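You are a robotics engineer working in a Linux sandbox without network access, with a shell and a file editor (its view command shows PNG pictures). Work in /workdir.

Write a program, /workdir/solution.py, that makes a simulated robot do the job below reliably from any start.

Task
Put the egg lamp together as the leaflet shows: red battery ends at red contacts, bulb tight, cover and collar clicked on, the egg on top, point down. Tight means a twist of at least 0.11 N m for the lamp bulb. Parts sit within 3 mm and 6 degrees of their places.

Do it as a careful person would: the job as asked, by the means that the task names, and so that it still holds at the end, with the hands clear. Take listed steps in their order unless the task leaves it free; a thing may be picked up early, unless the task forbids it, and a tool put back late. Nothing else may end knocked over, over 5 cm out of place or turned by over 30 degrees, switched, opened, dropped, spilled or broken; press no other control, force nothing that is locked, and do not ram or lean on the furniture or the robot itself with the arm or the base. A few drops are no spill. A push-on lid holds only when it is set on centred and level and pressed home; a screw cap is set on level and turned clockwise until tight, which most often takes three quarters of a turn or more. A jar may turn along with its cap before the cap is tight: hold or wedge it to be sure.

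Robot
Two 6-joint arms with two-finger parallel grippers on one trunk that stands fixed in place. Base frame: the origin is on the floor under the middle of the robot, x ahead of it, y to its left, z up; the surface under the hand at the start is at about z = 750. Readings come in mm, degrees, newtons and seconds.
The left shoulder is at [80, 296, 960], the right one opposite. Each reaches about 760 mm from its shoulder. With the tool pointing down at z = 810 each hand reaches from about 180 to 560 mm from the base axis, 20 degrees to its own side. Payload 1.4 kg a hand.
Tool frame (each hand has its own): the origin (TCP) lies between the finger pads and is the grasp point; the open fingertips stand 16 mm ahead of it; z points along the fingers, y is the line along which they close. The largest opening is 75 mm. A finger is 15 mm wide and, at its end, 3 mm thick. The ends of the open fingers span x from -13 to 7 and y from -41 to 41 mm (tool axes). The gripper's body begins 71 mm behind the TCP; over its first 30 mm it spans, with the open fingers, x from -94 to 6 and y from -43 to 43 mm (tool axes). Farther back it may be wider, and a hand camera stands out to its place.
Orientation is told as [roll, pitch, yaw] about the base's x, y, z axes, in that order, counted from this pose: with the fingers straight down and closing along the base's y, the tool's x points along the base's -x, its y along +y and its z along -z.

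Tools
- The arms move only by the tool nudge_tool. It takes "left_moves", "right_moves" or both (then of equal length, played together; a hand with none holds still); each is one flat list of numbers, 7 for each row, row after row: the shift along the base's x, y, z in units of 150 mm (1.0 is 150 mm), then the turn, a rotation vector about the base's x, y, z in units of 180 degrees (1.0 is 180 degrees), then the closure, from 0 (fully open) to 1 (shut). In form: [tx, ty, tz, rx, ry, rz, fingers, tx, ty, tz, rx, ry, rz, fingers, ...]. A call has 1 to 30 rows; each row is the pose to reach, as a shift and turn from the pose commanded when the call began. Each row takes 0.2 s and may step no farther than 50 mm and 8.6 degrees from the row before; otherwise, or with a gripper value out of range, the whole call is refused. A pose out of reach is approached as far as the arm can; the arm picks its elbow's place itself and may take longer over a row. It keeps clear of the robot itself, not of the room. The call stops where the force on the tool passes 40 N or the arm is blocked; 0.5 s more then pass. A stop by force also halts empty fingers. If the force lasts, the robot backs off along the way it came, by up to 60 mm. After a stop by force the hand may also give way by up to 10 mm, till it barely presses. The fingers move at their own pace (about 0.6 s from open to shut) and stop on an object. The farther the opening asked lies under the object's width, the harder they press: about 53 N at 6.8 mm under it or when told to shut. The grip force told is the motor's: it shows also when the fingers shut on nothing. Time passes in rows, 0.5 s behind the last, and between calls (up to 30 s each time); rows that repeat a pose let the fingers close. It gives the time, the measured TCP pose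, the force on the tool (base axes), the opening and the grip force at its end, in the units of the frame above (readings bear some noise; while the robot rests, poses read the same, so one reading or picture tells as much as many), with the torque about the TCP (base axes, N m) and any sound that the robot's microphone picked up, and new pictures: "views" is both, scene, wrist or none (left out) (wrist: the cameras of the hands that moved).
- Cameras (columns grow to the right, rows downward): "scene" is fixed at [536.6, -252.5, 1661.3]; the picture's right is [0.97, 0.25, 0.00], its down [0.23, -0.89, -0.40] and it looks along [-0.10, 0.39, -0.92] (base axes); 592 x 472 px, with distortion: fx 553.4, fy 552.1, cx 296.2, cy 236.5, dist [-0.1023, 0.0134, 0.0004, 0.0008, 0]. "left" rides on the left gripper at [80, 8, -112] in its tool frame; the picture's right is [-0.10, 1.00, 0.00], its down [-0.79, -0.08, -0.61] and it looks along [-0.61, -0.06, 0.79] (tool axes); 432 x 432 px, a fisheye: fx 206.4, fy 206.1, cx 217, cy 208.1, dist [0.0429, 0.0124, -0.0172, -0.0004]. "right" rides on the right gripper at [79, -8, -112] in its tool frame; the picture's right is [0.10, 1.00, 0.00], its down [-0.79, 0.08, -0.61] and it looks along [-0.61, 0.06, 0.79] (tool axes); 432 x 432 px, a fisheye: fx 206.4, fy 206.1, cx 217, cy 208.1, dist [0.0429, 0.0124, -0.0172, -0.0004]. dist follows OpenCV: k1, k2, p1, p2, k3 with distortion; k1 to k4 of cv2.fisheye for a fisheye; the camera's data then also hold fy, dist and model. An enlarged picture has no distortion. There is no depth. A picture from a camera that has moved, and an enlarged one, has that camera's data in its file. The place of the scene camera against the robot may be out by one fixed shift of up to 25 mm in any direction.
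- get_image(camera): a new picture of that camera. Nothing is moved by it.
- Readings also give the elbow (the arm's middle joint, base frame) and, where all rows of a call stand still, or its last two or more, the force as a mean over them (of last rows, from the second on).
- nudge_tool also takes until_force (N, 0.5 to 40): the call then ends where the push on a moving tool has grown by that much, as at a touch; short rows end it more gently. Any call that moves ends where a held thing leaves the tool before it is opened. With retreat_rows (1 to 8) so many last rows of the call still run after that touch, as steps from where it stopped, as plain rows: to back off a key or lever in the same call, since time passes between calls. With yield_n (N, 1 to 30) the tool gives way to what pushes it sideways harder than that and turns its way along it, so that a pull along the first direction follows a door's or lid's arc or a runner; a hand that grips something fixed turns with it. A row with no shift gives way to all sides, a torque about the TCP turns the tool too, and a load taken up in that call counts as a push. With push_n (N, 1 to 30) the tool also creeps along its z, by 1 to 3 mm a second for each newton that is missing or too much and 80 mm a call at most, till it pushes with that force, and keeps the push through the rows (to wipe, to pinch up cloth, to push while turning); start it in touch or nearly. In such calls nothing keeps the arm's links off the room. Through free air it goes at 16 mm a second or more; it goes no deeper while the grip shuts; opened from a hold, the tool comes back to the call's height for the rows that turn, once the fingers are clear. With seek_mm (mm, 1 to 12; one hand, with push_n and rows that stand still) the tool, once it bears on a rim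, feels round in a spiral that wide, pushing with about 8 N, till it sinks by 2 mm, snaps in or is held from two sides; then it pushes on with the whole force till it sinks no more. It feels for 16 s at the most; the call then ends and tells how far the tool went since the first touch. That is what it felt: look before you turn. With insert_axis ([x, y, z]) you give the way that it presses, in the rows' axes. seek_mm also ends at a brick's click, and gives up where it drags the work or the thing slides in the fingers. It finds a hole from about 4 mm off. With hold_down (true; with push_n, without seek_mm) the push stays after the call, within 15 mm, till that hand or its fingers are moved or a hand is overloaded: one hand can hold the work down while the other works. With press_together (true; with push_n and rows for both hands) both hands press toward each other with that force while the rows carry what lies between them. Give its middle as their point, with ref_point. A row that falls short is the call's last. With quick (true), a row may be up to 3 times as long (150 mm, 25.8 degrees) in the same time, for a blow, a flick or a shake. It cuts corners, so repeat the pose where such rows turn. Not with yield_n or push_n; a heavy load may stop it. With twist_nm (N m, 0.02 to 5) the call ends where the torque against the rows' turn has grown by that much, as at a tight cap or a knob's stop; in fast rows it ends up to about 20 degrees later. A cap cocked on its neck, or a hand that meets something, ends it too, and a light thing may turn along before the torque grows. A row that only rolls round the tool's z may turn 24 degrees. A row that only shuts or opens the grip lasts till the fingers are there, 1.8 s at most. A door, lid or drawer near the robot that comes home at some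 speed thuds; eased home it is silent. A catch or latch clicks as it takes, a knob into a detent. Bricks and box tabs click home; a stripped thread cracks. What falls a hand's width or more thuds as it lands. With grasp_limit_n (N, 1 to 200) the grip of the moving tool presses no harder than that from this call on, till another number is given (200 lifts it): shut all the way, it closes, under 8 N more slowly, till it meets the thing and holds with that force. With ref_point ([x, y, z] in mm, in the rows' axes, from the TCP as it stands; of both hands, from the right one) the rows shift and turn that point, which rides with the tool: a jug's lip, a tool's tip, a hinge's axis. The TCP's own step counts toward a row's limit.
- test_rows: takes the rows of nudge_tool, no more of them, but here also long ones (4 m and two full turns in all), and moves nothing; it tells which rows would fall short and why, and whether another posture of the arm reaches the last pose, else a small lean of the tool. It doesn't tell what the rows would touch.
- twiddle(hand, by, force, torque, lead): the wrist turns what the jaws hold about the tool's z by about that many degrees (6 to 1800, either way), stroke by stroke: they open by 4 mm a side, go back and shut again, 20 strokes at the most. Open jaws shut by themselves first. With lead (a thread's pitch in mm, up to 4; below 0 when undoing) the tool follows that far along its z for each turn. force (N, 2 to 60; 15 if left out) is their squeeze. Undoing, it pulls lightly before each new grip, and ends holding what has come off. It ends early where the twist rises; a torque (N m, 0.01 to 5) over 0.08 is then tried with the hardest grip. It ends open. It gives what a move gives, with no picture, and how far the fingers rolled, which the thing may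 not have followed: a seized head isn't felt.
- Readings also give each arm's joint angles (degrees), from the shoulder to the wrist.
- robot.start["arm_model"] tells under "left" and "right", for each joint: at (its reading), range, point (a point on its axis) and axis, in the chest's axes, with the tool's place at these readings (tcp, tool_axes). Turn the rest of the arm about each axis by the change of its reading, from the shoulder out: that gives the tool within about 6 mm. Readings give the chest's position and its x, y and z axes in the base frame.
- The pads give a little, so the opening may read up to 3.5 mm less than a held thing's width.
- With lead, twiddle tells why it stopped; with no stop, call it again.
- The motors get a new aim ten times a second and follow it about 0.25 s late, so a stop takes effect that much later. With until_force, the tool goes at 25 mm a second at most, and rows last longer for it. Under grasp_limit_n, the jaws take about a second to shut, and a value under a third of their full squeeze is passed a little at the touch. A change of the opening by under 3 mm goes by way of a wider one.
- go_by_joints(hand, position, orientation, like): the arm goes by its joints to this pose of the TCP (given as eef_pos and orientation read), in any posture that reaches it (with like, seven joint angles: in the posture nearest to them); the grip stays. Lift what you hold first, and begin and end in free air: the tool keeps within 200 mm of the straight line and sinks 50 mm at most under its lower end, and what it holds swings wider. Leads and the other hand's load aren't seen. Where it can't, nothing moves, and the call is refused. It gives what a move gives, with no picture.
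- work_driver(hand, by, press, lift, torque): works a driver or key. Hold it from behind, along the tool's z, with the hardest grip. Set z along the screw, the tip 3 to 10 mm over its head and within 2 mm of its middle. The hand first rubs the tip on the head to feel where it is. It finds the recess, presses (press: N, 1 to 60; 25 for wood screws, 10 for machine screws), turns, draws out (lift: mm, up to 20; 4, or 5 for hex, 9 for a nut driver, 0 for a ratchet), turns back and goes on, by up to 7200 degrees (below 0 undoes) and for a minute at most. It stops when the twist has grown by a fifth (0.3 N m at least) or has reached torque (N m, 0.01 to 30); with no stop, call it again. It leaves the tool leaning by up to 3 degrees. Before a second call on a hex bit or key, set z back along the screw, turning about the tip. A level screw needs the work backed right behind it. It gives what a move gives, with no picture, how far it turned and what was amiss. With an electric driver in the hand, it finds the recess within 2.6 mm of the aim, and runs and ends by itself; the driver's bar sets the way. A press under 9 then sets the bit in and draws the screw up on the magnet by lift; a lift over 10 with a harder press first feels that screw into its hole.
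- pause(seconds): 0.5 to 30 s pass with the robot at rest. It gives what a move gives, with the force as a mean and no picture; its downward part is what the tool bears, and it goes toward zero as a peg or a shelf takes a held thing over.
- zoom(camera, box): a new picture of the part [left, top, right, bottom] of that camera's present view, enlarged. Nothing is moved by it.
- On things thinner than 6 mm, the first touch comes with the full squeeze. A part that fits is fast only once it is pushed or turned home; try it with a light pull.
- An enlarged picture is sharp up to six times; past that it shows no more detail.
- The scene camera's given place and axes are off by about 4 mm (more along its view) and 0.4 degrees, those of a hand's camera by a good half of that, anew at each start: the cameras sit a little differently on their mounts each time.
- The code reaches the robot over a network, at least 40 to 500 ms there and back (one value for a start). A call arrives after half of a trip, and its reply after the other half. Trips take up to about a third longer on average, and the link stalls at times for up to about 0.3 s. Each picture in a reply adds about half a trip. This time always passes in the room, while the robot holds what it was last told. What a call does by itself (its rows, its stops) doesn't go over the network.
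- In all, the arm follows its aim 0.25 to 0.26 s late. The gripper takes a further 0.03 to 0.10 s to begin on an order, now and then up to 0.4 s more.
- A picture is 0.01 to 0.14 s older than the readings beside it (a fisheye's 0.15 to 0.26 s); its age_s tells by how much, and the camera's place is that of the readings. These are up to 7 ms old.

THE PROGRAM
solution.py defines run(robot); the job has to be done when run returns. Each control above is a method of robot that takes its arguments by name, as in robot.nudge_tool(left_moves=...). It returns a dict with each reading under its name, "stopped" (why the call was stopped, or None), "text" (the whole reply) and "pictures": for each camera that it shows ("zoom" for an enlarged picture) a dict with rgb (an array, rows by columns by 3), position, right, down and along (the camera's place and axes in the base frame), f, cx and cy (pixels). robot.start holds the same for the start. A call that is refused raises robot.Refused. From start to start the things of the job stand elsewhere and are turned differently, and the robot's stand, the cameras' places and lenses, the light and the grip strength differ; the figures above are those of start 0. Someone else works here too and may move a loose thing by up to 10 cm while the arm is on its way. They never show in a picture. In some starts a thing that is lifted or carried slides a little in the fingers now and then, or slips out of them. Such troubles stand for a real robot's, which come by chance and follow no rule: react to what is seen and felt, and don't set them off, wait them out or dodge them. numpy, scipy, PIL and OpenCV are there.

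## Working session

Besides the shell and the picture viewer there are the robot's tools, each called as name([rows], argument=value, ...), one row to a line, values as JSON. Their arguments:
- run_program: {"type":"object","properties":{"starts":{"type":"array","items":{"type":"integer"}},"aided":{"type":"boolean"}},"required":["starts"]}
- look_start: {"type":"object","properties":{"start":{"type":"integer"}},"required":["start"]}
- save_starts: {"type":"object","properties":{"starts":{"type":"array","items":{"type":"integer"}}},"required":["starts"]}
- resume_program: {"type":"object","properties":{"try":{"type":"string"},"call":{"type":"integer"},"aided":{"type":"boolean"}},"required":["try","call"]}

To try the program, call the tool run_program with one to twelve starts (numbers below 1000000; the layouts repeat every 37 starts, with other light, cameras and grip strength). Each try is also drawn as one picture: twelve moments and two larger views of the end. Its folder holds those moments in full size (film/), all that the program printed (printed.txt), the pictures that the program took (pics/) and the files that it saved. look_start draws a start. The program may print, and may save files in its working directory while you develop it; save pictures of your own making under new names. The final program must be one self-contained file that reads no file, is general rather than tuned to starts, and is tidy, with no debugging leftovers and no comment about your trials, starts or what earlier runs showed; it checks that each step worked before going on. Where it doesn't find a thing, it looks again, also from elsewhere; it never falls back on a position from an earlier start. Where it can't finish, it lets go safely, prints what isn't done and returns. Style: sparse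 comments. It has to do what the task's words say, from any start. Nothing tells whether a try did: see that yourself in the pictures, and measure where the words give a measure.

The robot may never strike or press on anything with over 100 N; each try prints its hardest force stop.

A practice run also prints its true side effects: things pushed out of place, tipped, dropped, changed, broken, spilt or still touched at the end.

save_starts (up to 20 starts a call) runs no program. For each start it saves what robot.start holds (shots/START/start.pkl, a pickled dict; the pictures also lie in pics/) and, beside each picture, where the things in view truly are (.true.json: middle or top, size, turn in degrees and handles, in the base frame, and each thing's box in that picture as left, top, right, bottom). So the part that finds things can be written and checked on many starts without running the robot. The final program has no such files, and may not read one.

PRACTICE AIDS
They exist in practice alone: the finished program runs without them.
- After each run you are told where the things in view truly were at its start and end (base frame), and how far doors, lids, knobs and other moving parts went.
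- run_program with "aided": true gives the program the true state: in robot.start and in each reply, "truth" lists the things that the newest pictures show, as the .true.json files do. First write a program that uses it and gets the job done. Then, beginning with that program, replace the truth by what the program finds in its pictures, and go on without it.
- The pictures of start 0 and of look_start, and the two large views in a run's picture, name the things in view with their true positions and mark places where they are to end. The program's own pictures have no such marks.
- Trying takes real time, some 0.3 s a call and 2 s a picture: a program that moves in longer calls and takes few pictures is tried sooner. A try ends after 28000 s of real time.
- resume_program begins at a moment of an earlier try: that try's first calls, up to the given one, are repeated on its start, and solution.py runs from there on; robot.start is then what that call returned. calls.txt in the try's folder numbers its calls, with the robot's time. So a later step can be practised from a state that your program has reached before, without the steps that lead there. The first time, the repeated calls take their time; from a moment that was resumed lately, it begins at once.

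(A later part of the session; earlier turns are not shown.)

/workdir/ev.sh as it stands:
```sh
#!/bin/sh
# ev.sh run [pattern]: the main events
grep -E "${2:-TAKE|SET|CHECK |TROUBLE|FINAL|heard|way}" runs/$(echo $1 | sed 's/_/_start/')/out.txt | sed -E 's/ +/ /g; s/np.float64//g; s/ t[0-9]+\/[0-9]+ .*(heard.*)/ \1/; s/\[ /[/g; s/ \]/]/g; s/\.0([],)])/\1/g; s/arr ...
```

```bash
cd /workdir; ls; wc -l src/*; cat tmp/mc2.txt | tail -70; ./ev.sh 020_58 | tail -50
```

```text
__pycache__
c1.py
chk.py
dev.py
e_.py
ed.py
ev.sh
exp
fin.py
g1.py
g10.py
g11.py
g2.py
g3.py
g4.py
g5.py
g6.py
g7.py
g8.py
g9.py
ins.py
k0.py
k1.py
lg.sh
mk.sh
mont.py
pics
pr.py
py
replay.py
runs
shots
show.py
slips.py
solution.py
src
st.py
start0
t1.py
t10.py
t11.py
t12.py
t13.py
t14.py
t15.py
t16.py
t2.py
t3.py
t4.py
t5.py
t6.py
t7.py
t8.py
t9.py
tab.py
tmp
track.py
tune.py
  140 src/a_kin.py
   69 src/b_cam.py
  202 src/c_shape.py
  148 src/d_parts.py
  214 src/e_fit.py
  257 src/f_world.py
  215 src/g_see.py
  145 src/h_plan.py
  142 src/i_survey.py
  185 src/j_hands.py
  102 src/k_base.py
  227 src/l_job.py
 2046 total
1000 [ 465. -196.] turn-90 batr:0>0 batr:0>1 batr:1>1 covr:1>0 bulr:0>0 sw225 chir:0>0 lenr:0>0 colr:1>0 eggr:0>0 t38
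1001 [ 459. -149.] turn-45 basr:0 batr:0>0 batr:1>4 covr:2>1 bulr:0>0 sw225 chir:0>1 lenr:0>0 colr:1>0 eggr:0>0 t16
1002 [528.   5.] turn0 eggr:3>2 basr:1 batr:1>3 batr:1>0 batr:2>3 covr:3>2 bulr:0>0 sw130 chir:3>2 lenr:2>1 colr:2>1 eggr:2>4 t79
1003 [ 491. -289.] turn-45 basr:0 batr:1>3 batr:0>1 covr:0>0 bulr:0>0 sw225 chir:0>0 lenr:0>0 colr:1>0 eggr:1>5 t16
1004 [ 464. -157.] turn-90 batr:0>1 batr:1>0 batr:0>1 covr:3>3 bulr:0>0 sw235 chir:0>0 lenr:0>0 colr:0>0 eggr:0>0 t35
1005 [ 499. -189.] turn-90 batr:0>1 batr:1>2 covr:1>1 bulr:0>0 sw230 chir:0>1 lenr:0>0 colr:1>0 eggr:0>0 t14
1006 [ 437. -288.] turn-45 basr:0 batr:1>0 batr:1>1 covr:0>0 bulr:0>0 sw225 chir:0>0 lenr:0>0 colr:1>0 eggr:0>0 t15
1007 [ 433. -268.] turn-45 basr:1 batr:0>1 batr:2>1 covr:0>0 bulr:0>0 sw225 chir:0>0 lenr:0>0 colr:1>0 eggr:0>0 t14
1008 [500.  72.] turn0 eggr:0>0 FAILED the base is out of reach t38
1009 [506.   2.] turn0 basr:4 eggr:3>2 basr:2 batr:2>2 batr:1>2 covr:1>2 bulr:0>0 sw190 chir:5>5 lenr:0>0 colr:2>1 eggr:2>3 t80
1010 [489.   5.] turn0 basr:3 eggr:0>0 basr:1 batr:1>1 batr:1>2 covr:1>2 bulr:0>0 sw180 chir:5>5 lenr:3>2 colr:2>2 eggr:0>0 t220
1011 [528.   2.] turn0 basr:4 basr:1 batr:2>1 batr:1>2 covl:0>0 covr:1>1 bulr:0>0 sw145 chir:5>4 lenr:6>3 colr:2>2 eggr:0>0 t150
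1012 [504.  68.] turn0 basr:2 batr:1>1 batr:1>2 batr:5>4 covr:3>3 bulr:0>0 sw145 chil:1>0 chir:0>0 lenr:1>1 colr:4>3 eggr:1>0 t108
1013 [440. -34.] turn-90 batl:1>2 batl:0>0 batr:2>3 covr:0>0 covr:1>3 bulr:0>0 sw235 chir:0>0 lenr:1>2 colr:1>0 eggr:0>0 t73
1014 [537.  62.] turn0 eggr:9>6 basr:5 basr:2 batr:2>2 batl:0>1 batr:4>4 covl:0>0 covr:3>3 bulr:0>2 sw130 chil:3>3 chir:1>1 lenr:0>1 colr:2>1 eggr:1>1 t129
1015 [451.  52.] turn-45 batr:0>0 batl:0>0 batr:0>1 covl:3>3 bulr:0>0 sw220 chir:1>2 lenr:3>3 colr:1>0 eggr:0>0 t62
1016 [429.  82.] turn-45 batl:0>1 batr:0>1 batr:1>1 covl:0>0 covr:0>0 bulr:0>0 sw225 chir:0>0 lenr:1>2 colr:1>0 eggr:0>0 t59
1017 [ 449. -184.] turn-90 batr:0>1 batr:0>1 covr:3>4 bulr:0>0 sw230 chir:0>0 lenr:0>0 colr:1>0 eggr:0>0 t24
1018 [ 460. -172.] turn-45 batr:0>1 batr:1>1 batr:0>1 covr:1>2 bulr:0>0 sw225 chir:0>0 lenr:0>0 colr:1>0 eggr:2>2 t41
1019 [551. 196.] turn0 eggl:0>0 FAILED the base is out of reach t39
1020 [ 466. -196.] turn-45 batl:0>3 batr:1>0 batr:1>1 covr:1>1 bulr:0>0 sw225 chir:0>1 lenr:0>0 colr:1>0 eggr:0>0 t52
1021 [ 457. -111.] turn-90 batr:0>2 batr:0>1 covr:2>2 bulr:0>0 sw235 chir:0>1 lenr:0>0 colr:1>0 eggr:0>0 t20
1022 [542.   0.] turn0 eggr:3>2 basr:2 batr:3>3 batl:0>1 batr:4>3 batl:2>3 batr:2>2 covr:3>2 bulr:0>0 sw120 chir:3>3 lenr:3>3 colr:2>1 eggr:2>3 t196
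1023 [ 503. -307.] turn-45 basr:0 batr:1>1 batr:0>1 covr:0>0 bulr:0>0 sw220 chir:1>2 lenr:0>0 colr:1>0 eggr:1>6 t13
1024 [543. 141.] turn0 eggl:1>1 basr:5 basr:2 basr:1 batr:2>0 batr:5>1 covl:3>3 bulr:1>1 sw95 chil:5>4 lenl:0>0 lenr:2>2 coll:4>4 colr:3>1 eggr:1>9 t88
1025 [486. 120.] turn0 basr:3 basr:1 batr:1>2 batr:3>3 covl:0>0 covr:3>3 bulr:0>0 sw130 chil:3>3 lenr:1>2 colr:4>3 eggr:0>2 t56
1026 [506.  51.] turn0 eggr:0>0 basr:5 basr:1 batr:1>3 batr:2>3 covl:0>0 covr:1>1 bulr:0>0 sw150 chir:3>3 lenl:0>0 lenr:0>0 colr:2>1 eggr:0>0 t66
1027 [ 457. -190.] turn-90 batr:0>0 batr:1>2 covr:3>3 bulr:0>0 sw225 chir:0>0 lenr:0>0 colr:1>0 eggr:0>0 t20
1028 [492. 140.] turn-45 basr:0 batl:2>3 batl:5>6 covl:3>3 bulr:0>0 sw225 chil:1>1 lenl:0>1 coll:1>0 eggr:0>0 t42
1029 [525. 198.] turn0 coll:2>1 eggl:5>2 FAILED the base is out of reach t36
1030 [497. -93.] turn-90 batl:1>0 batr:1>0 batr:0>1 covl:3>2 covr:0>0 bulr:0>0 sw230 chir:0>0 lenr:0>0 colr:1>0 eggr:0>0 t46
1031 [ 458. -272.] turn-45 batr:2>1 batr:0>1 covr:0>0 bulr:0>0 sw220 chir:0>0 lenr:0>0 colr:1>0 eggr:0>1 t13
1032 [551.  17.] turn0 eggr:0>0 FAILED the base is out of reach t31
1033 [534. 128.] turn0 basr:3 basr:0 batr:2>1 batr:4>1 covl:3>3 bulr:0>0 bulr:0>0 sw125 chil:8>8 lenl:0>0 lenr:2>2 colr:4>2 eggr:1>1 t60
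1034 [507. -31.] turn-90 batl:1>0 batl:2>1 covr:5>7 bulr:0>0 sw230 chir:0>1 lenl:3>3 colr:1>0 eggl:2>12 t46
1035 [514. -60.] turn-45 basr:0 batr:0>1 batl:0>1 batr:1>1 covl:0>0 covr:0>0 bulr:0>0 sw225 chir:3>3 lenr:3>3 colr:1>0 eggr:0>0 t37
1036 [ 519. -138.] turn-45 batr:1>2 batr:0>1 covr:4>3 bulr:0>0 sw220 chir:1>1 lenr:1>2 colr:1>0 eggr:0>1 t15
1037 [501. -35.] turn-90 batl:1>1 batr:1>0 batr:1>2 covl:7>6 covr:0>0 bulr:0>0 sw230 chir:0>0 lenr:1>2 colr:1>0 eggr:0>0 t37
1038 [507. 173.] turn0 eggr:4>3 basr:6 basr:2 batr:3>2 batl:0>1 batr:5>6 covl:0>0 covr:5>5 bulr:1>2 sw125 chil:3>2 lenl:3>3 coll:4>3 eggr:2>4 t85
1039 [501.  44.] turn0 eggr:0>0 basr:3 basr:1 basr:0 batr:1>1 batr:1>2 covr:3>3 bulr:0>0 sw155 chir:5>5 lenr:3>3 colr:2>1 eggr:0>0 t57
1040 [ 456. -279.] turn-45 basr:0 batr:1>1 batr:1>1 covr:0>0 bulr:0>0 sw225 chir:0>1 lenr:0>0 colr:1>0 eggr:0>0 t14
1041 [524. 181.] turn0 FAILED the base is out of reach t1
1042 [501. 105.] turn-45 batl:0>1 batr:2>1 batl:2>0 batr:1>1 covl:0>0 covr:1>1 bulr:0>0 sw225 chil:1>1 lenl:1>5 colr:1>1 eggr:0>0 t69
1043 [495.  -7.] turn-90 batl:0>0 batr:1>1 batr:1>3 covl:3>2 bull:0>0 sw230 chir:0>0 lenr:0>1 colr:1>0 eggr:1>6 t64
1044 [500.  10.] turn0 basr:3 basr:3 basr:1 batr:1>1 batr:1>3 covl:0>0 covr:1>1 bulr:0>0 sw170 chir:5>4 lenr:3>3 colr:1>0 eggr:0>0 t40
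1045 [ 494. -180.] turn-90 batr:0>1 batr:1>1 batr:0>1 covr:4>3 bulr:0>0 sw230 chir:0>0 lenr:0>0 colr:0>0 eggr:0>0 t35
1046 [ 426. -306.] turn-45 basr:0 batr:1>1 batr:1>1 covr:0>0 bulr:0>0 sw225 chir:0>0 lenr:0>0 colr:1>0 eggr:0>0 t15
1047 [508.  25.] turn0 basr:6 basr:3 basr:1 batr:1>2 batr:1>0 batr:2>2 covr:3>3 bulr:0>0 sw155 chir:5>5 lenr:0>0 colr:2>1 eggr:0>0 t49
 way 3.6 (([441.5, -98.]), -153, -138)
 way 4.0 (([457.7, -107.]), -153, -153)
 24 TAKE base right 47 cost 0.7 lean 25 tilt 25 65
 way 3.5 (([439.3, -95.7]), -148, -133)
 36 TAKE battery right 26 cost 2.2 lean 100 tilt 10 44
 51 SET battery at [-41.7 21.4 43.] want [-42. 22. 43.]
 55 CHECK battery [-40.5 22.6 44.4] [-57.3 -0.3 -1.5] TRUE [([-41.8, 23.7, 43], 20, -180)]
 57 TAKE battery right 26 cost 0.7 lean 70 tilt 20 44
 73 SET battery at [-42.8 -22.1 43.5] want [-42. -22. 43.]
 77 CHECK battery [-42.4 -22. 41.2] [57.3 0.3 -1.5] TRUE [([-41.8, 23.7, 43], 20, -180), ([-41, -20.4, 43], 10, 0)]
 79 TAKE cover left 11.6 cost 1.8 lean 30 tilt 31 30
 99 SET cover at [-40.8 3.1 56.2] want [-42. 0. 54.5]
105 heard: snap
 107 CHECK cover [-41.9 -1.2 55.4] [-0.4 -0.6 57.3] TRUE [([-42.2, 0.4, 54], 0, 1)]
 110 CHECK cover [-41.7 -0. 55.] [-0.2 -0.2 57.3] TRUE [([-42.2, 0.4, 54], 0, 1)]
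 116 TROUBLE the cover does not click
 120 CHECK cover [-41.7 -0.1 54.8] [-0.2 -0.7 57.3] TRUE [([-42.2, 0.4, 54], 0, 1)]
 126 TROUBLE the cover does not click
 130 CHECK cover [-41.7 -0. 54.8] [-0.2 -0.3 57.3] TRUE [([-42.2, 0.4, 54], 0, 1)]
 136 TROUBLE the cover does not click
 140 CHECK cover [-41.7 -0. 54.8] [-0.2 -0.2 57.3] TRUE [([-42.2, 0.4, 54], 0, 1)]
 146 TROUBLE the cover does not click
 150 CHECK cover [-41.7 -0. 55.] [-0.2 -0.2 57.3] TRUE [([-42.2, 0.4, 54], 0, 1)]
 156 TROUBLE the cover does not click
 160 CHECK cover [-41.7 -0.1 54.9] [-0.3 -0.4 57.3] TRUE [([-42.2, 0.4, 54], 0, 1)]
 166 TROUBLE the cover does not click
 170 CHECK cover [-41.7 -0.1 54.8] [-0.2 -0.5 57.3] TRUE [([-42.2, 0.4, 54], 0, 1)]
FINAL collar [([-26.4, -140.3, 19], 0, -3)]
FINAL battery [([-41.8, 23.7, 43], 19, -180), ([-41, -20.4, 43], 11, 0)]
FINAL battery [([-41.8, 23.7, 43], 19, -180), ([-41, -20.4, 43], 11, 0)]
FINAL lens []
FINAL cover [([-42.2, 0.4, 54], 0, 1)]
FINAL chimney [([-109.9, -158.9, 47], 0, -92)]
FINAL egg [([51.4, -153.6, 40], 0, 103)]
FINAL bulb []
```

```bash
cd /workdir; cat src/f_world.py src/g_see.py
```

```text
# ---------------------------------------------------------------- what is believed about things, cameras and arms

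class Trouble(Exception):
    """A step went wrong in a way that another attempt may mend."""

    def __init__(self, text, *to_seek):
        super().__init__(text)
        self.to_seek = list(to_seek)


class Lost(Trouble):
    def __init__(self, thing):
        super().__init__("the %s is not to be found" % thing.name, thing)


def carry(point, pivot):
    """How a small shift and turn about `pivot` move a pose at `point`."""
    A = np.eye(6)
    A[:3, 3:] = np.cross(np.eye(3), point - pivot).T * math.pi / 180
    return A


class Belief:
    """One Kalman filter over the things' poses and the errors of the arms and the scene camera."""

    FIT_ERROR = spread(0.25, 0.2)

    def __init__(self):
        self.slots, self.P = {}, np.zeros((0, 0))

    def blend(self, slot, share, doubt):
        """Keep a share of what is known about a slot and add new doubt."""
        self.P[slot] *= share
        self.P[:, slot] *= share
        self.P[slot, slot] += doubt

    def reset(self, member, doubt):
        if member not in self.slots:
            self.slots[member] = slice(len(self.P), len(self.P) + len(doubt))
            self.P = linalg.block_diag(self.P, doubt)
        self.blend(self.slots[member], 0.0, doubt)

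    def relative(self, thing, eye):
        """How the state bears on the thing's pose as that eye sees it, and how unsure that pose is."""
        J = np.zeros((6, len(self.P)))
        J[:, self.slots[thing]] = np.eye(6)
        J[:, self.slots[eye]] = -eye.lever(thing.T[:3, 3])
        return J, J @ self.P @ J.T + self.FIT_ERROR

    def update(self, thing, eye, fit):
        J, doubt = self.relative(thing, eye)
        K = np.linalg.solve(doubt, J @ self.P).T
        self.P -= K @ (doubt - np.linalg.inv(np.linalg.inv(doubt) + fit.information)) @ K.T
        self.P = (self.P + self.P.T) / 2
        seen = inv(eye.camera()) @ fit.T
        for _ in range(3 if norm(difference(fit.T, thing.T)) > 5 else 1):
            step = K @ difference(eye.camera() @ seen, thing.T)
            for member, slot in self.slots.items():
                member.absorb(step[slot])


class Thing:
    def __init__(self, name):
        self.name, self.kind, self.shape = name, KINDS[name], KINDS[name].shape
        self.T, self.taken_from = None, []

    def absorb(self, step):
        if self.T is not None:
            self.T = stepped(self.T, step)

    def doubt(self, shift, turn):
        lean = min(self.kind.lean, turn)
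        return spread((shift, shift, min(shift, 3 * self.kind.lean)), (lean, lean, turn))

    def skin(self):
        return apply(self.T, self.shape.skin)


class Eye:
    """A camera whose pictures are given the pose that it is believed to have."""

    def __init__(self, robot, name):
        self.robot, self.name = robot, name
        self.lens = View(robot.start["pictures"][name])

    def snap(self):
        return self.place(View(self.robot.get_image(camera=self.name)["pictures"][self.name]))

    def zoom(self, points):
        self.lens.T = self.camera()
        u = np.clip(self.lens.project(points), 0, self.lens.size)
        half = int(np.clip(np.ptp(u, axis=0).max() / 2 + 12, 38, 135))
        x, y = np.clip((u.min(0) + u.max(0)) / 2, half, self.lens.size - half).astype(int).tolist()
        reply = self.robot.zoom(camera=self.name, box=[x - half, y - half, x + half, y + half])
        return self.place(View(reply["pictures"]["zoom"]))


class SceneCamera(Eye):
    def __init__(self, robot):
        super().__init__(robot, "scene")
        self.T = self.lens.T

    def camera(self):
        return self.T

    def absorb(self, step):
        self.T = stepped(self.T, step)

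    def lever(self, point):
        return carry(point, self.T[:3, 3])

    def place(self, view):
        view.T = self.T
        return view


class Arm(Eye):
    """An arm driven by true tool poses; `errors` holds its joint offsets, its shift and its present play."""

    PLAY = spread(1.2, 0.25)
    UNKNOWN = linalg.block_diag(np.diag(np.array([2.0, 4, 5, 5, 3, 4, 25, 25, 25]) ** 2), PLAY)

    def __init__(self, robot, name):
        super().__init__(robot, name)
        self.errors = np.zeros(15)
        self.load, self.grip, self.grasp, self.opening = None, None, None, 75.0
        self.heard = ""
        self.note(robot.start)
        self.command = self.reading
        self.given_mount = inv(self.reading) @ self.lens.T
        self.mount = self.given_mount
        self.last_seen_from = self.T

    def note(self, reply):
        R = Rotation.from_euler("xyz", reply[self.name + "_orientation"], degrees=True).as_matrix()
        self.reading = pose(reply[self.name + "_eef_pos"], R @ FINGERS_DOWN)
        self.width = reply[self.name + "_width"]
        self.heard += reply["text"].partition("heard:")[2].partition("\n")[0]
        return reply

    def true(self, reading):
        T = forward(self.name, inverse(self.name, reading) + self.errors[:6])
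        return stepped(shifted(T, self.errors[6:9]), self.errors[9:])

    def joints_for(self, T):
        return inverse(self.name, shifted(stepped(T, -self.errors[9:]), -self.errors[6:9])) - self.errors[:6]

    def room(self, T):
        """About the degrees left to the nearest joint limit, or the mm left to the robot's body."""
        q = self.joints_for(T)
        room = min(((q - JOINT_MIN) * (1, 1, 2, 1, 1, 1)).min(), (JOINT_MAX - q).min())
        if T[0, 3] < 370:
            room = min(room, TRUNK.distance(apply(T, hand_shape(45, True).skin[::5]) - self.errors[6:9]).min())
        return room

    @property
    def T(self):
        return self.true(self.reading)

    @property
    def aim(self):
        return self.true(self.command)

    def camera(self):
        return self.T @ self.mount

    def absorb(self, step):
        self.errors += step

    def lever(self, point):
        points, axes, T = chain(self.name, inverse(self.name, self.reading) + self.errors[:6])
        point = point - self.errors[6:9]
        joints = np.c_[np.cross(axes, point - points) * math.pi / 180, axes].T
        return np.c_[joints, np.eye(6)[:, :3], carry(point, T[:3, 3])]

    def place(self, view):
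        self.reading = view.given @ inv(self.given_mount)
        view.T = self.camera()
        view.screens = [(hand_shape(round(self.width)), self.T)]
        if self.load:
            self.load.T = self.T @ self.grasp
        return view

    def reading_for(self, q):
        """The pose for these joints, drawn in where the elbow would be too straight."""
        q = q + max(0.0, JOINT_MIN[2] - 8 - q[2]) * np.array([0, -0.5, 1, -0.5, 0, 0])
        return forward(self.name, np.clip(q, JOINT_MIN - (0, 0, 8, 0, 0, 0), JOINT_MAX))

    def play(self, readings, rest=0, may_stop=False, **options):
        """Send poses, as the motors are to read them, then `rest` rows that stand still."""
        todo = list(readings) + readings[-1:] * rest
        while todo:
            now, todo = todo[:30], todo[30:]
            rows = [np.r_[difference(T, self.command) / np.repeat([150, 180], 3), 1 - self.opening / 75] for T in now]
            try:
                reply = self.note(self.robot.nudge_tool(**{self.name + "_moves": np.ravel(rows).tolist()}, **options))
            except self.robot.Refused as refusal:
                raise Trouble(str(refusal))
            short = "out of reach" in reply["text"]
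            self.command = self.reading if reply["stopped"] or short else now[-1]
            if short:
                raise Trouble("the %s arm falls short" % self.name)
            if reply["stopped"] and not may_stop:
                raise Trouble(reply["stopped"])
            if reply["stopped"]:
                break
        return reply

    def slide(self, *way, step=8.0, **options):
        """Move the tool along straight lines, `step` mm to a row."""
        poses = [self.aim]
        for B in way:
            A = poses[-1]
            d = difference(B, A)
            n = 1 + int(max(norm(d[:3]) / step, norm(d[3:]) / min(0.6 * step, 7)))
            poses += [between(A, B, (i + 1) / n) for i in range(n)]
        return self.play([self.reading_for(self.joints_for(T)) for T in poses[1:]], **options)

    def swing(self, A, B, step):
        """Readings along the straight way in joint space between two tool poses, eased at both ends."""
        a, b = self.joints_for(A), self.joints_for(B)
        probes = [forward(self.name, q) for q in np.linspace(a, b, 7)]
        d = np.array([difference(Q, P) for P, Q in zip(probes, probes[1:])]) * 6
        shift, turn = np.linalg.norm(d.reshape(-1, 2, 3), axis=2).max(0)
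        n = max(shift / step, turn / min(0.5 * step, 7.5))
        pace = np.convolve(np.ones(1 + int(n)), np.ones(1 if n < 0.3 else 3))
        return [self.reading_for(a + t * (b - a)) for t in np.cumsum(pace) / pace.sum()]

    def realign(self):
        """After a stop the commanded pose is not known well: in free air, set it anew."""
        angles = Rotation.from_matrix(self.reading[:3, :3] @ FINGERS_DOWN).as_euler("xyz", degrees=True)
        posture = np.insert(inverse(self.name, self.reading), 2, 0)
        self.command = self.reading
        try:
            self.note(self.robot.go_by_joints(hand=self.name, position=self.command[:3, 3].tolist(),
                                              orientation=angles.tolist(), like=posture.tolist()))
        except self.robot.Refused:
            pass

    def relax(self):
        """Take the strain out of the arm by aiming at where it is."""
        strain = norm(difference(self.command, self.reading))
        if strain > 2:
            self.play([between(self.command, self.reading, t) for t in np.linspace(0, 1, 4 + int(strain / 8))[1:]], 1)

    def holding(self):
        return max(0.8, self.grip.width - 6) < self.width

    def open(self, width):
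        self.load, self.opening = None, min(width, 75.0)
        self.play([self.command], 2)

    def close(self, force):
        self.opening = 0.0
        self.play([self.command], 3, grasp_limit_n=force)


# ---------------------------------------------------------------- looking

AHEAD = np.array([450, 0, TABLE])


def levelled(T):
    return pose([T[0, 3], T[1, 3], TABLE], rz(yaw_of(T)))


def heading(hand, point):
    d = point - shoulder(hand)
    return math.degrees(math.atan2(d[1], d[0]))


def span(hand, points):
    return np.linalg.norm((points - shoulder(hand))[..., :2], axis=-1)


class Watcher:
    """Keeps track of where the things and the hands truly are."""

    def __init__(self, robot):
        self.robot, self.belief = robot, Belief()
        self.scene, self.left, self.right = SceneCamera(robot), Arm(robot, "left"), Arm(robot, "right")
        self.board, self.base, self.scale = Thing("board"), Thing("base"), Thing("scale")
        self.parts = [Thing(n) for n in ("collar", "battery", "battery", "lens", "cover", "chimney", "egg", "bulb")]
        self.mounted, self.fixed = {}, []
        self.redness = {1: 0.0, -1: 0.0}
        self.table_edge = None
        self.belief.reset(self.scene, spread(10, 0.4))
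        for arm in (self.left, self.right):
            self.belief.reset(arm, Arm.UNKNOWN)

    def others(self, *but):
        return [t for t in [self.board, self.base, self.scale] + self.parts if t.T is not None and t not in but]

    def loose(self):
        return [part for part in self.parts if part not in self.mounted]

    def gap(self, points, *ignored):
        """The least distance from the points to the table and the things, up to 30 mm."""
        least = min(30.0, points[:, 2].min() - TABLE)
        for thing in self.others(*ignored):
            local = apply(inv(thing.T), points)
            local = local[thing.shape.bounds.distance(local) < least]
            if len(local):
                least = min(least, thing.shape.distance(local).min())
        return least

    def looks_of(self, thing):
        """The shape to seek for a thing, and the screens that may hide it."""
        own = self.fixed if thing is self.base else []
        shape = Assembly([(thing.shape, pose())] + [(part.shape, self.mounted[part]) for part in own])
        return shape, [(t.shape, t.T) for t in self.others(thing, *own)]

    def ground(self, middle, reach, step):
        """A lattice of places on the table and the board."""
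        P = lattice([middle[0], middle[1], TABLE], reach, step)
        if self.board.T is not None:
            inset = ([125, 155] - abs(apply(inv(self.board.T), P)[:, :2])).min(1)
            P[:, 2] += BOARD_TOP * ramp(inset, -20, 5)
        return P

    def put(self, thing, T, doubt):
        thing.T = T
        self.belief.reset(thing, doubt)

    def carry_mounted(self):
        for part, place in self.mounted.items():
            part.T = self.base.T @ place

    def read_contacts(self, view):
        """Gather, for each battery bay, how much redder its +x contact looks than the other."""
        for bay in self.redness:
            tabs = [[(BAY_X + end * 27.8, bay * BAY_Y + y, z) for y in (-3, 3) for z in (36, 44)] for end in (1, -1)]
            red = sample(colour(view, "red"), view.project(apply(self.base.T, tabs)))[..., 0].mean(1)
            self.redness[bay] += red[0] - red[1]

    def fade_play(self, arm):
        """An arm's play is new once it has moved some way."""
        d = difference(arm.T, arm.last_seen_from)
        share = math.exp(-(norm(d[:3]) + 3 * norm(d[3:]) + 3) / 150)
        arm.last_seen_from = arm.T
        first = self.belief.slots[arm].start + 9
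        self.belief.blend(slice(first, first + 6), share, (1 - share ** 2) * Arm.PLAY)
        arm.errors[9:] *= share

    def sight(self, eye, view, thing, guesses=()):
        """Find the thing about where it is expected in that view and learn from it."""
        doubt = self.belief.relative(thing, eye)[1]
        reach = 3 * math.sqrt(np.linalg.eigvalsh(doubt[:3, :3]).max())
        step = max(reach / 8, 2.5 / view.scale(thing.T[:3, 3]))
        leans = product(*([0] if sd < 3.5 else [-1.5 * sd, 0, 1.5 * sd] for sd in np.sqrt(doubt.diagonal()[3:])))
        slants = [(rot(lean) @ thing.T[:3, :3], 0) for lean in leans]
        shape, screens = self.looks_of(thing)
        guesses = guesses or likely_poses([view], shape, slants, lattice(thing.T[:3, 3], reach, step), step, 3)
        fit = best_fit([view], shape, guesses + [thing.T], doubt, min(2 * step, 6), screens, thing.T, 0.88)
        if fit.score < 0.5 or difference(fit.T, thing.T) @ np.linalg.solve(doubt, difference(fit.T, thing.T)) > 36:
            return False
        self.belief.update(thing, eye, fit)
        eye.place(view)
        if thing is self.base and not self.mounted:
            self.read_contacts(view)
        if thing in self.mounted:
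            self.mounted[thing] = inv(self.base.T) @ thing.T
        self.carry_mounted()
        return True

    def hiding_places(self, thing, middle, reach):
        """Where the thing may have come to rest."""
        places = self.ground(middle, reach, thing.kind.step)
        if thing in self.parts:
            places = places[apply(inv(self.table_edge), places)[:, 1] > -40]
            places = places[np.minimum(span("left", places), span("right", places)) < 650]
            over_base = apply(inv(self.base.T), places)[:, :2]
            places[(abs(over_base) < (85, 57.5)).all(1), 2] = TABLE + PLATE
            if self.loose() == [thing]:
                places[np.linalg.norm(over_base - SOCKET[:2], axis=1) < 12, 2] = TABLE + EGG_SEAT
        for other in self.others(thing, self.board, self.base, *self.mounted):
            places = places[other.shape.bounds.distance(apply(inv(other.T), places + 12 * UP)) > -5]
        return places

    def search(self, thing, views, middle, reach, enough=0.7, sieves=()):
        """Seek the thing within `reach` of a place, in each way that it can rest; returns how well it matches."""
        kind, best = thing.kind, Fit(0.0, None, None)
        places = self.hiding_places(thing, middle, reach)
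        for sieve in sieves:
            places = places[sieve(places)] if len(places) else places
        if not len(places):
            return 0.0
        shape, screens = self.looks_of(thing)
        for guess in (T for rest in kind.rests for T in likely_poses(views, shape, rest, places, kind.step, 6)):
            fit = refine(views, shape, guess, thing.doubt(10, 10) + spread(3, 0.3), kind.step, screens)
            rests = thing not in self.parts or abs(self.gap(apply(fit.T, thing.shape.skin), thing)) < 6
            best = fit if rests and fit.score > max(best.score, 0.48) else best
            if best.score > enough:
                break
        if best.score:
            self.put(thing, levelled(best.T) if kind.lean < 0.1 else best.T, thing.doubt(3, 4))
            self.carry_mounted()
        return best.score

    def find_board(self, eye, view):
        """The board fixes the frame in which everything else is placed."""
        kind, lean = self.board.kind, 0.4 if eye is self.scene else 4
        guesses = likely_poses([view], kind.shape, kind.rests[0], self.ground(AHEAD, 450, kind.step), kind.step, 12)
        fit = best_fit([view], kind.shape, guesses, spread(15, (lean, lean, 10)), kind.step)
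        if fit.score > 0.55:
            self.put(self.board, levelled(fit.T), spread(0.02, 0.01))
            if eye is self.scene:
                eye.T = self.board.T @ inv(fit.T) @ eye.T
                self.sight(eye, eye.place(view), self.board)
        return fit.score > 0.55

    def find_table_edge(self, views):
        """The table's edge runs somewhere in front of the board."""
        line = Shape([], [[(-150, 0, 0), (400, 0, 0)]], 12.0)
        places = apply(self.board.T, np.outer(np.arange(150, 350, 4), [0, -1, 0]))
        slants = [(self.board.T[:3, :3] @ rz(a), 0) for a in np.arange(-30, 31, 1.5)]
        guesses = likely_poses(views, line, slants, places, 4, 4)
        fit = best_fit(views, line, guesses, spread((5, 5, 1), (0.1, 0.1, 2)), 4)
        self.table_edge = fit.T if fit.score > 0.35 else self.board.T @ pose((0, -165, 0))

    def align_fingers(self, arm, views):
        """Correct where the camera sits on the hand, from the fingers' edges."""
        for view in views:
            view.T, view.screens = arm.given_mount, []
        shape = finger_edges(75)
        places = np.concatenate([lattice(UP * z, 10, 1) for z in range(-8, 9, 2)])
        guesses = likely_poses(views, shape, upright(0), places, 1, 4)
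        fit = best_fit(views, shape, guesses, spread(4, 0.05), 1.5, expected=pose())
        if fit.score > 0.45:
            arm.mount = inv(fit.T) @ arm.given_mount
        return fit.score > 0.45

    def register(self, arm, view):
        """Learn the arm's errors from the board, even where they are still large."""
        arm.place(view)
        self.fade_play(arm)
        arm.place(view)
        (shape, screens), T = self.looks_of(self.board), self.board.T
        slants = [(rot([a, b, c]) @ T[:3, :3], 0) for a in (-6, 0, 6) for b in (-6, 0, 6) for c in range(-9, 10, 3)]
        places = np.concatenate([lattice(T[:3, 3] + unit(T[:3, 3] - view.T[:3, 3]) * d, 80, 6) for d in (-24, 0, 24)])
        guesses = likely_poses([view], shape, slants, places, 6, 6) + [T]
        fit = best_fit([view], shape, guesses, spread(30, 5), 8, screens)
        return fit.score > 0.5 and self.sight(arm, view, self.board, [fit.T])

    def look(self, arm, thing, view=None):
        """Measure the thing afresh with the hand's camera; False if it is not about where it was."""
        self.fade_play(arm)
        if thing in self.mounted:
            self.belief.reset(thing, spread(4, 4))
        else:
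            self.belief.blend(self.belief.slots[thing], 1.0, thing.doubt(2.5, 1.5))
        return self.sight(arm, arm.place(view) if view else arm.zoom(thing.skin()), thing)

    def look_at_load(self, arm, view=None):
        """Measure how the thing lies in the fingers; False if it can't be made out."""
        thing = arm.load
        view = arm.place(view) if view else arm.zoom(apply(arm.T @ arm.grasp, thing.shape.skin))
        R = arm.T[:3, :3]
        doubt = spread((3, 0.7, 3), (2, 8, 2), R)
        screens = self.looks_of(thing)[1]
        fit = refine([view], thing.shape, thing.T, spread((3, 0.7, 3), 2, R), 2.0, screens)
        if fit.score < 0.75:
            slants = [(rot(R[:, 1] * a) @ thing.T[:3, :3], 0) for a in range(-24, 25, 4)]
            places = thing.T[:3, 3] + lattice((0, 0, 0), 14, 1) @ R[:, [0, 2, 1]].T
            guesses = likely_poses([view], thing.shape, slants, places, 1, 5)
            other = best_fit([view], thing.shape, guesses, doubt, 1.5, screens, thing.T)
            fit = other if other.score > fit.score else fit
        if fit.score > 0.45:
            arm.grasp, thing.T = inv(arm.T) @ fit.T, fit.T
        return fit.score > 0.45
```

```bash
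cd /workdir; cat src/h_plan.py src/i_survey.py
```

```text
# ---------------------------------------------------------------- planning grips and ways

# `point` of the thing comes to lie at `pad` of the tool, with the fingertips no lower than `floor`.
Grip = namedtuple("Grip", "width point pad floor force spins cost", defaults=(range(0, 360, 10), 0))
GRIPS = {
    "battery": [Grip(26, (0, 0, 0), (-0.5, 0, 10), -99, 30)],
    "cover": [Grip(11.6, (0, 0, 18), (-2, 0, 8), 10.5, 200, (90, 270)),
              Grip(40.6, (0, 0, 18), (-2, 0, 8), 10.5, 200, (0, 180))],
    "bulb": [Grip(30, (0, 0, 9), (0, 0, 6), -99, 25), Grip(30, (0, 0, 11), (0, 0, 12), -99, 25, cost=3)],
    "chimney": [Grip(54, (0, 0, 24), (-3, 0, 5), -99, 30)],
    "lens": [Grip(47, (0, 0, 6), (-1, 0, 11.5), 1.5, 25)],
    "collar": [Grip(56, (0, 0, 3), (-2, 0, 8), -7, 25)],
    "egg": [Grip(45, (0, 0, 3), (-3, 0, 6), -99, 10), Grip(45, (0, 0, 3), (-1, 0, 11), -99, 10, cost=3)],
}
BOSS_GRIP = Grip(47, SOCKET + 36 * UP, (-1, 0, 10), PLATE + 3, 200)
TAB_GRIPS = [Grip(width, (BAY_X + x, y, 45), (-0.5, 0, 10), 38, 200, [a + half for a in spins for half in (0, 180)])
             for width, spins in ((14, range(-30, 31, 10)), (2, (80, 90, 100)))
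             for x in (-27.8, 27.8) for y in (-BAY_Y, BAY_Y)]
HANDLE_GRIPS = [Grip(11.6, (BAY_X, 0, 72), (-2, 0, 8), 66, 200, (90, 270))]
RISE = {"battery": 30, "cover": 32, "bulb": 20, "chimney": 27, "lens": 19, "collar": 19, "egg": 20, "base": 0}

Stand = namedtuple("Stand", "cost hold opening")
Transfer = namedtuple("Transfer", "cost arm grip pick")


def hold_pose(grip, lean, spin):
    """The tool's pose in the frame of the thing that it holds."""
    R = rz(spin) @ ry(-lean) @ FINGERS_DOWN
    p = grip.point - R @ grip.pad
    lowest = p[2] + min(R[2] @ corner for corner in ((6, 0, 16), (-7, 0, 16), (-28, 0, -11)))
    return pose(p + UP * max(0.0, grip.floor - lowest), R)


def backed(T, by):
    return shifted(T, -by * T[:3, 2])


def stand_off(thing, hold):
    """How far the tool must draw back for its fingertips to be clear of the thing."""
    skin = apply(inv(hold), thing.shape.skin)
    return 24 - skin[(abs(skin[:, 0]) < 20) & (abs(skin[:, 1]) < 45), 2].min(initial=0)


def tilt_of(tool):
    return math.degrees(math.acos(np.clip(-tool[2, 2], -1, 1)))


def transfer(here, there):
    """The best way to carry a thing in one grip, given the ways to hold it at both ends."""
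    ways = [way._replace(cost=way.cost + there[key].cost) for key, way in here.items() if key in there]
    return min(ways, key=lambda way: way.cost, default=Transfer(math.inf, None, None, None))


class Planner(Watcher):
    """Chooses grips and free ways among the things."""

    def clearance(self, thing, T, hold, opening):
        """How far the hand stays from other things as it comes to, or leaves, the thing at pose T."""
        skin, back = hand_shape(opening, True).skin, stand_off(thing, hold)
        return self.gap(np.concatenate([apply(backed(T @ hold, back * t), skin) for t in (0, 0.3, 1)]), thing)

    def best_stand(self, arm, thing, T, grip, holds):
        """The best of the holds for taking or leaving the thing at pose T, if any is feasible."""
        ranked, least = [], -3 if thing is arm.load else 3
        for hold in holds:
            tool = T @ hold
            if tilt_of(tool) < 85 and arm.room(tool) > least:
                away = [tool, shifted(tool, RISE[thing.name] * UP), backed(tool, stand_off(thing, hold))]
                room = min(arm.room(P) for P in away)
                slope = math.degrees(math.asin(tool[2, 1]))
                cost = ((tilt_of(tool) - 10) / 18) ** 2 + (slope / 15) ** 2 + (max(0, 25 - room) / 15) ** 2
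                cost += grip.cost + (arm.joints_for(tool)[5] / 120) ** 2 + 0.6 * max(0, 8 - room)
                if room > least:
                    ranked.append((cost, hold))
        best = Stand(25.0, None, None)
        for cost, hold in sorted(ranked, key=lambda r: r[0]):
            if cost >= best.cost:
                break
            for opening in (min(75, round(grip.width + 18)), round(grip.width + 7)):
                gap = self.clearance(thing, T, hold, opening)
                total = cost + (max(0, 8 - min(gap, opening - grip.width - 2)) / 4) ** 2
                if gap > 1.5 and total < best.cost:
                    if thing is arm.load or thing.shape.distance(apply(hold, hand_shape(opening, True).skin)).min() > 2:
                        best = Stand(total, hold, opening)
        return best if best.hold is not None else None

    def ways_to_hold(self, thing, T):
        """The feasible ways to hold the thing at pose T, by arm, grip and lean."""
        ways = {}
        for arm, grip, lean in product((self.right, self.left), GRIPS[thing.name], range(-130, 131, 10)):
            stand = self.best_stand(arm, thing, T, grip, [hold_pose(grip, lean, spin) for spin in grip.spins])
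            if stand:
                ways[arm, grip, lean] = Transfer(stand.cost, arm, grip, stand)
        return ways

    def raised(self, arm, T, level):
        """The tool lifted to a level, and drawn in or tipped where it doesn't reach so high."""
        T = shifted(T, UP * max(0.0, level - T[2, 3]))
        out = rz(heading(arm.name, T[:3, 3]))
        for _ in range(30):
            q = arm.joints_for(T)
            if q[2] < JOINT_MIN[2]:
                T = shifted(T, -8 * out[:, 0])
            elif abs(q[3]) > JOINT_MAX[3]:
                T = stepped(T, np.r_[0, 0, 0, -2 * np.sign(q[3]) * out[:, 1]])
        return T

    def skin_of(self, arm):
        """Points on the hand and on what it holds, in the tool's frame."""
        skin = hand_shape(round(max(arm.width, arm.opening)), True).skin
        return np.r_[skin, apply(arm.grasp, arm.load.shape.skin)] if arm.load else skin

    def free_way(self, arm, goal, step):
        """Readings along the lowest way to the goal that keeps clear of everything."""
        skin = self.skin_of(arm)
        ends = [(T, self.gap(apply(T, skin), arm.load)) for T in (arm.aim, goal)]

        def clear(P):
            needed = min([20] + [gap - 1.5 + 0.2 * norm(P[:2, 3] - T[:2, 3]) for T, gap in ends])
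            return self.gap(apply(P, skin), arm.load) >= needed

        for level in np.arange(min(arm.aim[2, 3], goal[2, 3]) - 1, max(goal[2, 3], 1020), 15):
            corners = [arm.aim, self.raised(arm, arm.aim, level), self.raised(arm, goal, level), goal]
            legs = list(zip(corners, corners[1:]))
            if all(clear(arm.true(P)) for A, B in legs for P in arm.swing(A, B, 12)):
                break
        swings = [arm.swing(A, B, step) for A, B in legs]
        return [reading for leg in swings for reading in leg + leg[-1:] * (len(leg) > 1)]

    def travel(self, arm, goal, rest=3):
        return arm.play(self.free_way(arm, goal, 22 if arm.load else 38), rest)

    def viewpoint(self, arm, target, distance, spin=0, tilt=0):
        """A high tool pose whose camera sees the target above the fingers."""
        for tilt in range(tilt, 70, 3):
            R = rz(heading(arm.name, target)) @ ry(-tilt) @ rz(spin) @ FINGERS_DOWN
            T = pose(target - distance * R @ unit([-0.2, 0, 1]) - R @ arm.mount[:3, 3], R)
            T[2, 3] = max(T[2, 3], TABLE + 165)
            while self.gap(apply(T, hand_shape(75, True).skin), arm.load) < 30:
                T[2, 3] += 20
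            if arm.room(T) > 4:
                break
        return self.raised(arm, T, TABLE)


# ---------------------------------------------------------------- moving the cameras about

PARKED = {"left": np.array([-30.0, -3, 108, 70, 90, -50]), "right": np.array([-25.0, -3, 108, 70, 90, -50])}


def away_from(point, places):
    return np.linalg.norm((places - point)[:, :2], axis=1) > 20


def changed(before, after, places):
    """Where two pictures of the scene camera differ."""
    change = tones(after) - tones(before)
    change = np.linalg.norm(change - np.median(change, (0, 1)), axis=2) > 0.08
    return sample(cv2.blur(np.float32(change), (11, 11)), after.project(places + 20 * UP)) > 0.25


class Surveyor(Planner):
    """Takes the hands' cameras to where they find things."""

    stock = None

    def park(self, arm):
        goal = arm.true(forward(arm.name, PARKED[arm.name]))
        if norm(difference(goal, arm.aim)) > 15:
            self.travel(arm, goal, 0)

    def use(self, arm):
        self.park(self.left if arm is self.right else self.right)

    def calibrate(self, arm):
        """Look at the board from several postures; returns the views that could be placed."""
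        middle, beside = self.board.T[:3, 3], apply(self.board.T, (130, -70, 0))
        if arm is self.left:
            stops = [(middle, 330, 0, 0), (middle, 270, 70, 0), (middle, 300, 0, 25), (middle, 270, -70, 0)]
        else:
            stops = [(middle, 330, 0, 0), (middle, 270, -70, 0), (beside, 300, 0, 25), (beside, 270, 60, 0)]
        stops += [(middle, 350, 35, 10), (middle, 350, -35, 10), (middle, 280, 0, 0)]
        self.use(arm)
        waiting, placed, fingers, aligned = [View(self.robot.start["pictures"][arm.name])], [], [], False
        for i, stop in enumerate(stops):
            if i > 3 and len(placed) > 3:
                break
            self.travel(arm, self.viewpoint(arm, *stop), 4)
            waiting.append(arm.snap())
            if not aligned:
                fingers.append(arm.zoom(apply(arm.T, [(6, 41, 15), (6, -41, 15), (6, 45, -11), (6, -45, -11)])))
                aligned = i > 0 and self.align_fingers(arm, fingers)
            while aligned and waiting:
                view = waiting.pop(0)
                if self.register(arm, view):
                    placed.append(view)
                    if self.base.T is not None:
                        self.sight(arm, view, self.base)
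        if len(placed) < 3:
            raise Trouble("the %s hand's camera does not find the board" % arm.name)
        return placed[-4:]

    def overview(self):
        for arm in (self.left, self.right):
            self.park(arm)
        return self.scene.snap()

    def survey(self):
        view = self.overview()
        if self.board.T is None and not self.find_board(self.scene, view):
            arms = (self.visit(AHEAD + (0, y, 0), 350) for y in (120, -50))
            if not any(self.find_board(arm, arm.snap()) for arm in arms):
                raise Trouble("the board is not in sight")
        middle = self.board.T[:3, 3]
        self.search(self.base, [view], middle, 480)
        views = self.calibrate(self.left)
        near = self.calibrate(self.right) + [self.scene.place(view)]
        self.find_table_edge(near)
        self.search(self.scale, near[-3:], apply(self.board.T, (450, -50, 0)), 220)
        if self.base.T is None:
            self.refind(self.base)
        regions = {"egg": (apply(self.board.T, EGG_RING), 230)}
        scores = [self.search(part, views + near, *regions.get(part.name, (middle, 330))) for part in self.parts]
        for part, score in zip(self.parts, scores):
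            sure = score > 0.7 and (part.name == "battery" or angle(part.T[:3, 2], UP) < 20)
            if not (sure or score and self.confirm(part)):
                self.refind(part)

    def visit(self, point, distance, spin=0, tilt=0):
        """Point the camera of the nearer hand at a place."""
        arm = min((self.left, self.right), key=lambda a: span(a.name, point) + 100 * bool(a.load))
        self.use(arm)
        self.travel(arm, self.viewpoint(arm, point, distance, spin, tilt))
        return arm

    def confirm(self, thing):
        """Make sure of a find, and of how the thing rests, in an enlarged picture."""
        view = self.visit(thing.T[:3, 3], 240).zoom(thing.T[:3, 3] + 1.3 * (thing.skin() - thing.T[:3, 3]))
        score = self.search(thing, [view], thing.T[:3, 3], 10, enough=1)
        if thing.name == "egg" and abs(angle(thing.T[:3, 2], UP) - EGG_LYING) < 10:
            R = rz(math.degrees(math.atan2(thing.T[1, 2], thing.T[0, 2]))) @ ry(EGG_LYING)
            self.put(thing, pose(thing.T[:3, 3], R), spread(3, 1))
        return score > 0.52

    def refind(self, thing):
        """Seek a thing that has moved, first near its old place and then farther off, from more viewpoints."""
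        if thing in self.mounted:
            self.refind(self.base)
            if any(self.look_again(thing, spin) for spin in (-40, 40)):
                return
            del self.mounted[thing]
        last, views, mistaken = thing.T, [], []
        middle = np.r_[(self.board.T if last is None else last)[:2, 3], TABLE]
        for spin, distance, reach in ((-30, 280, 0), (30, 280, 150), (None, None, 480), (0, 350, 300), (60, 350, 600)):
            views.append(self.visit(middle, distance, spin).snap() if distance else self.overview())
            news = [partial(changed, self.stock, views[-1])] if self.stock and not distance else []
            for _ in range(2):
                if not (reach and self.search(thing, views, middle, reach, sieves=mistaken + news)):
                    break
                mistaken.append(partial(away_from, thing.T[:3, 3]))
                if thing is self.base or self.confirm(thing):
                    return
                thing.T = last
        raise Lost(thing)

    def take_stock(self):
        """With the arms out of the way, check that the loose things are still where they were."""
        view = self.overview()
        for thing in [self.base] + self.loose():
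            shape, screens = self.looks_of(thing)
            if refine([view], shape, thing.T, thing.doubt(3, 2) + spread(0.5, 0.1), 3, screens).score < 0.42:
                self.refind(thing)
        self.stock = view

    def inspect(self, arm, part):
        """Measure how the part sits on the base; False if it isn't seen there."""
        view = arm.zoom(np.r_[part.skin(), self.base.skin()])
        if not self.look(arm, self.base, view):
            raise Lost(self.base)
        if not self.look(arm, part, None if part.name == "egg" else view):
            return False
        return part.name == "battery" or paint_match([view], part.shape, part.T[:3, :3], part.T[None, :3, 3])[0] > 0.3

    def look_again(self, part, spin=0):
        return self.inspect(self.visit(part.T[:3, 3], 220, spin, 21), part)
```

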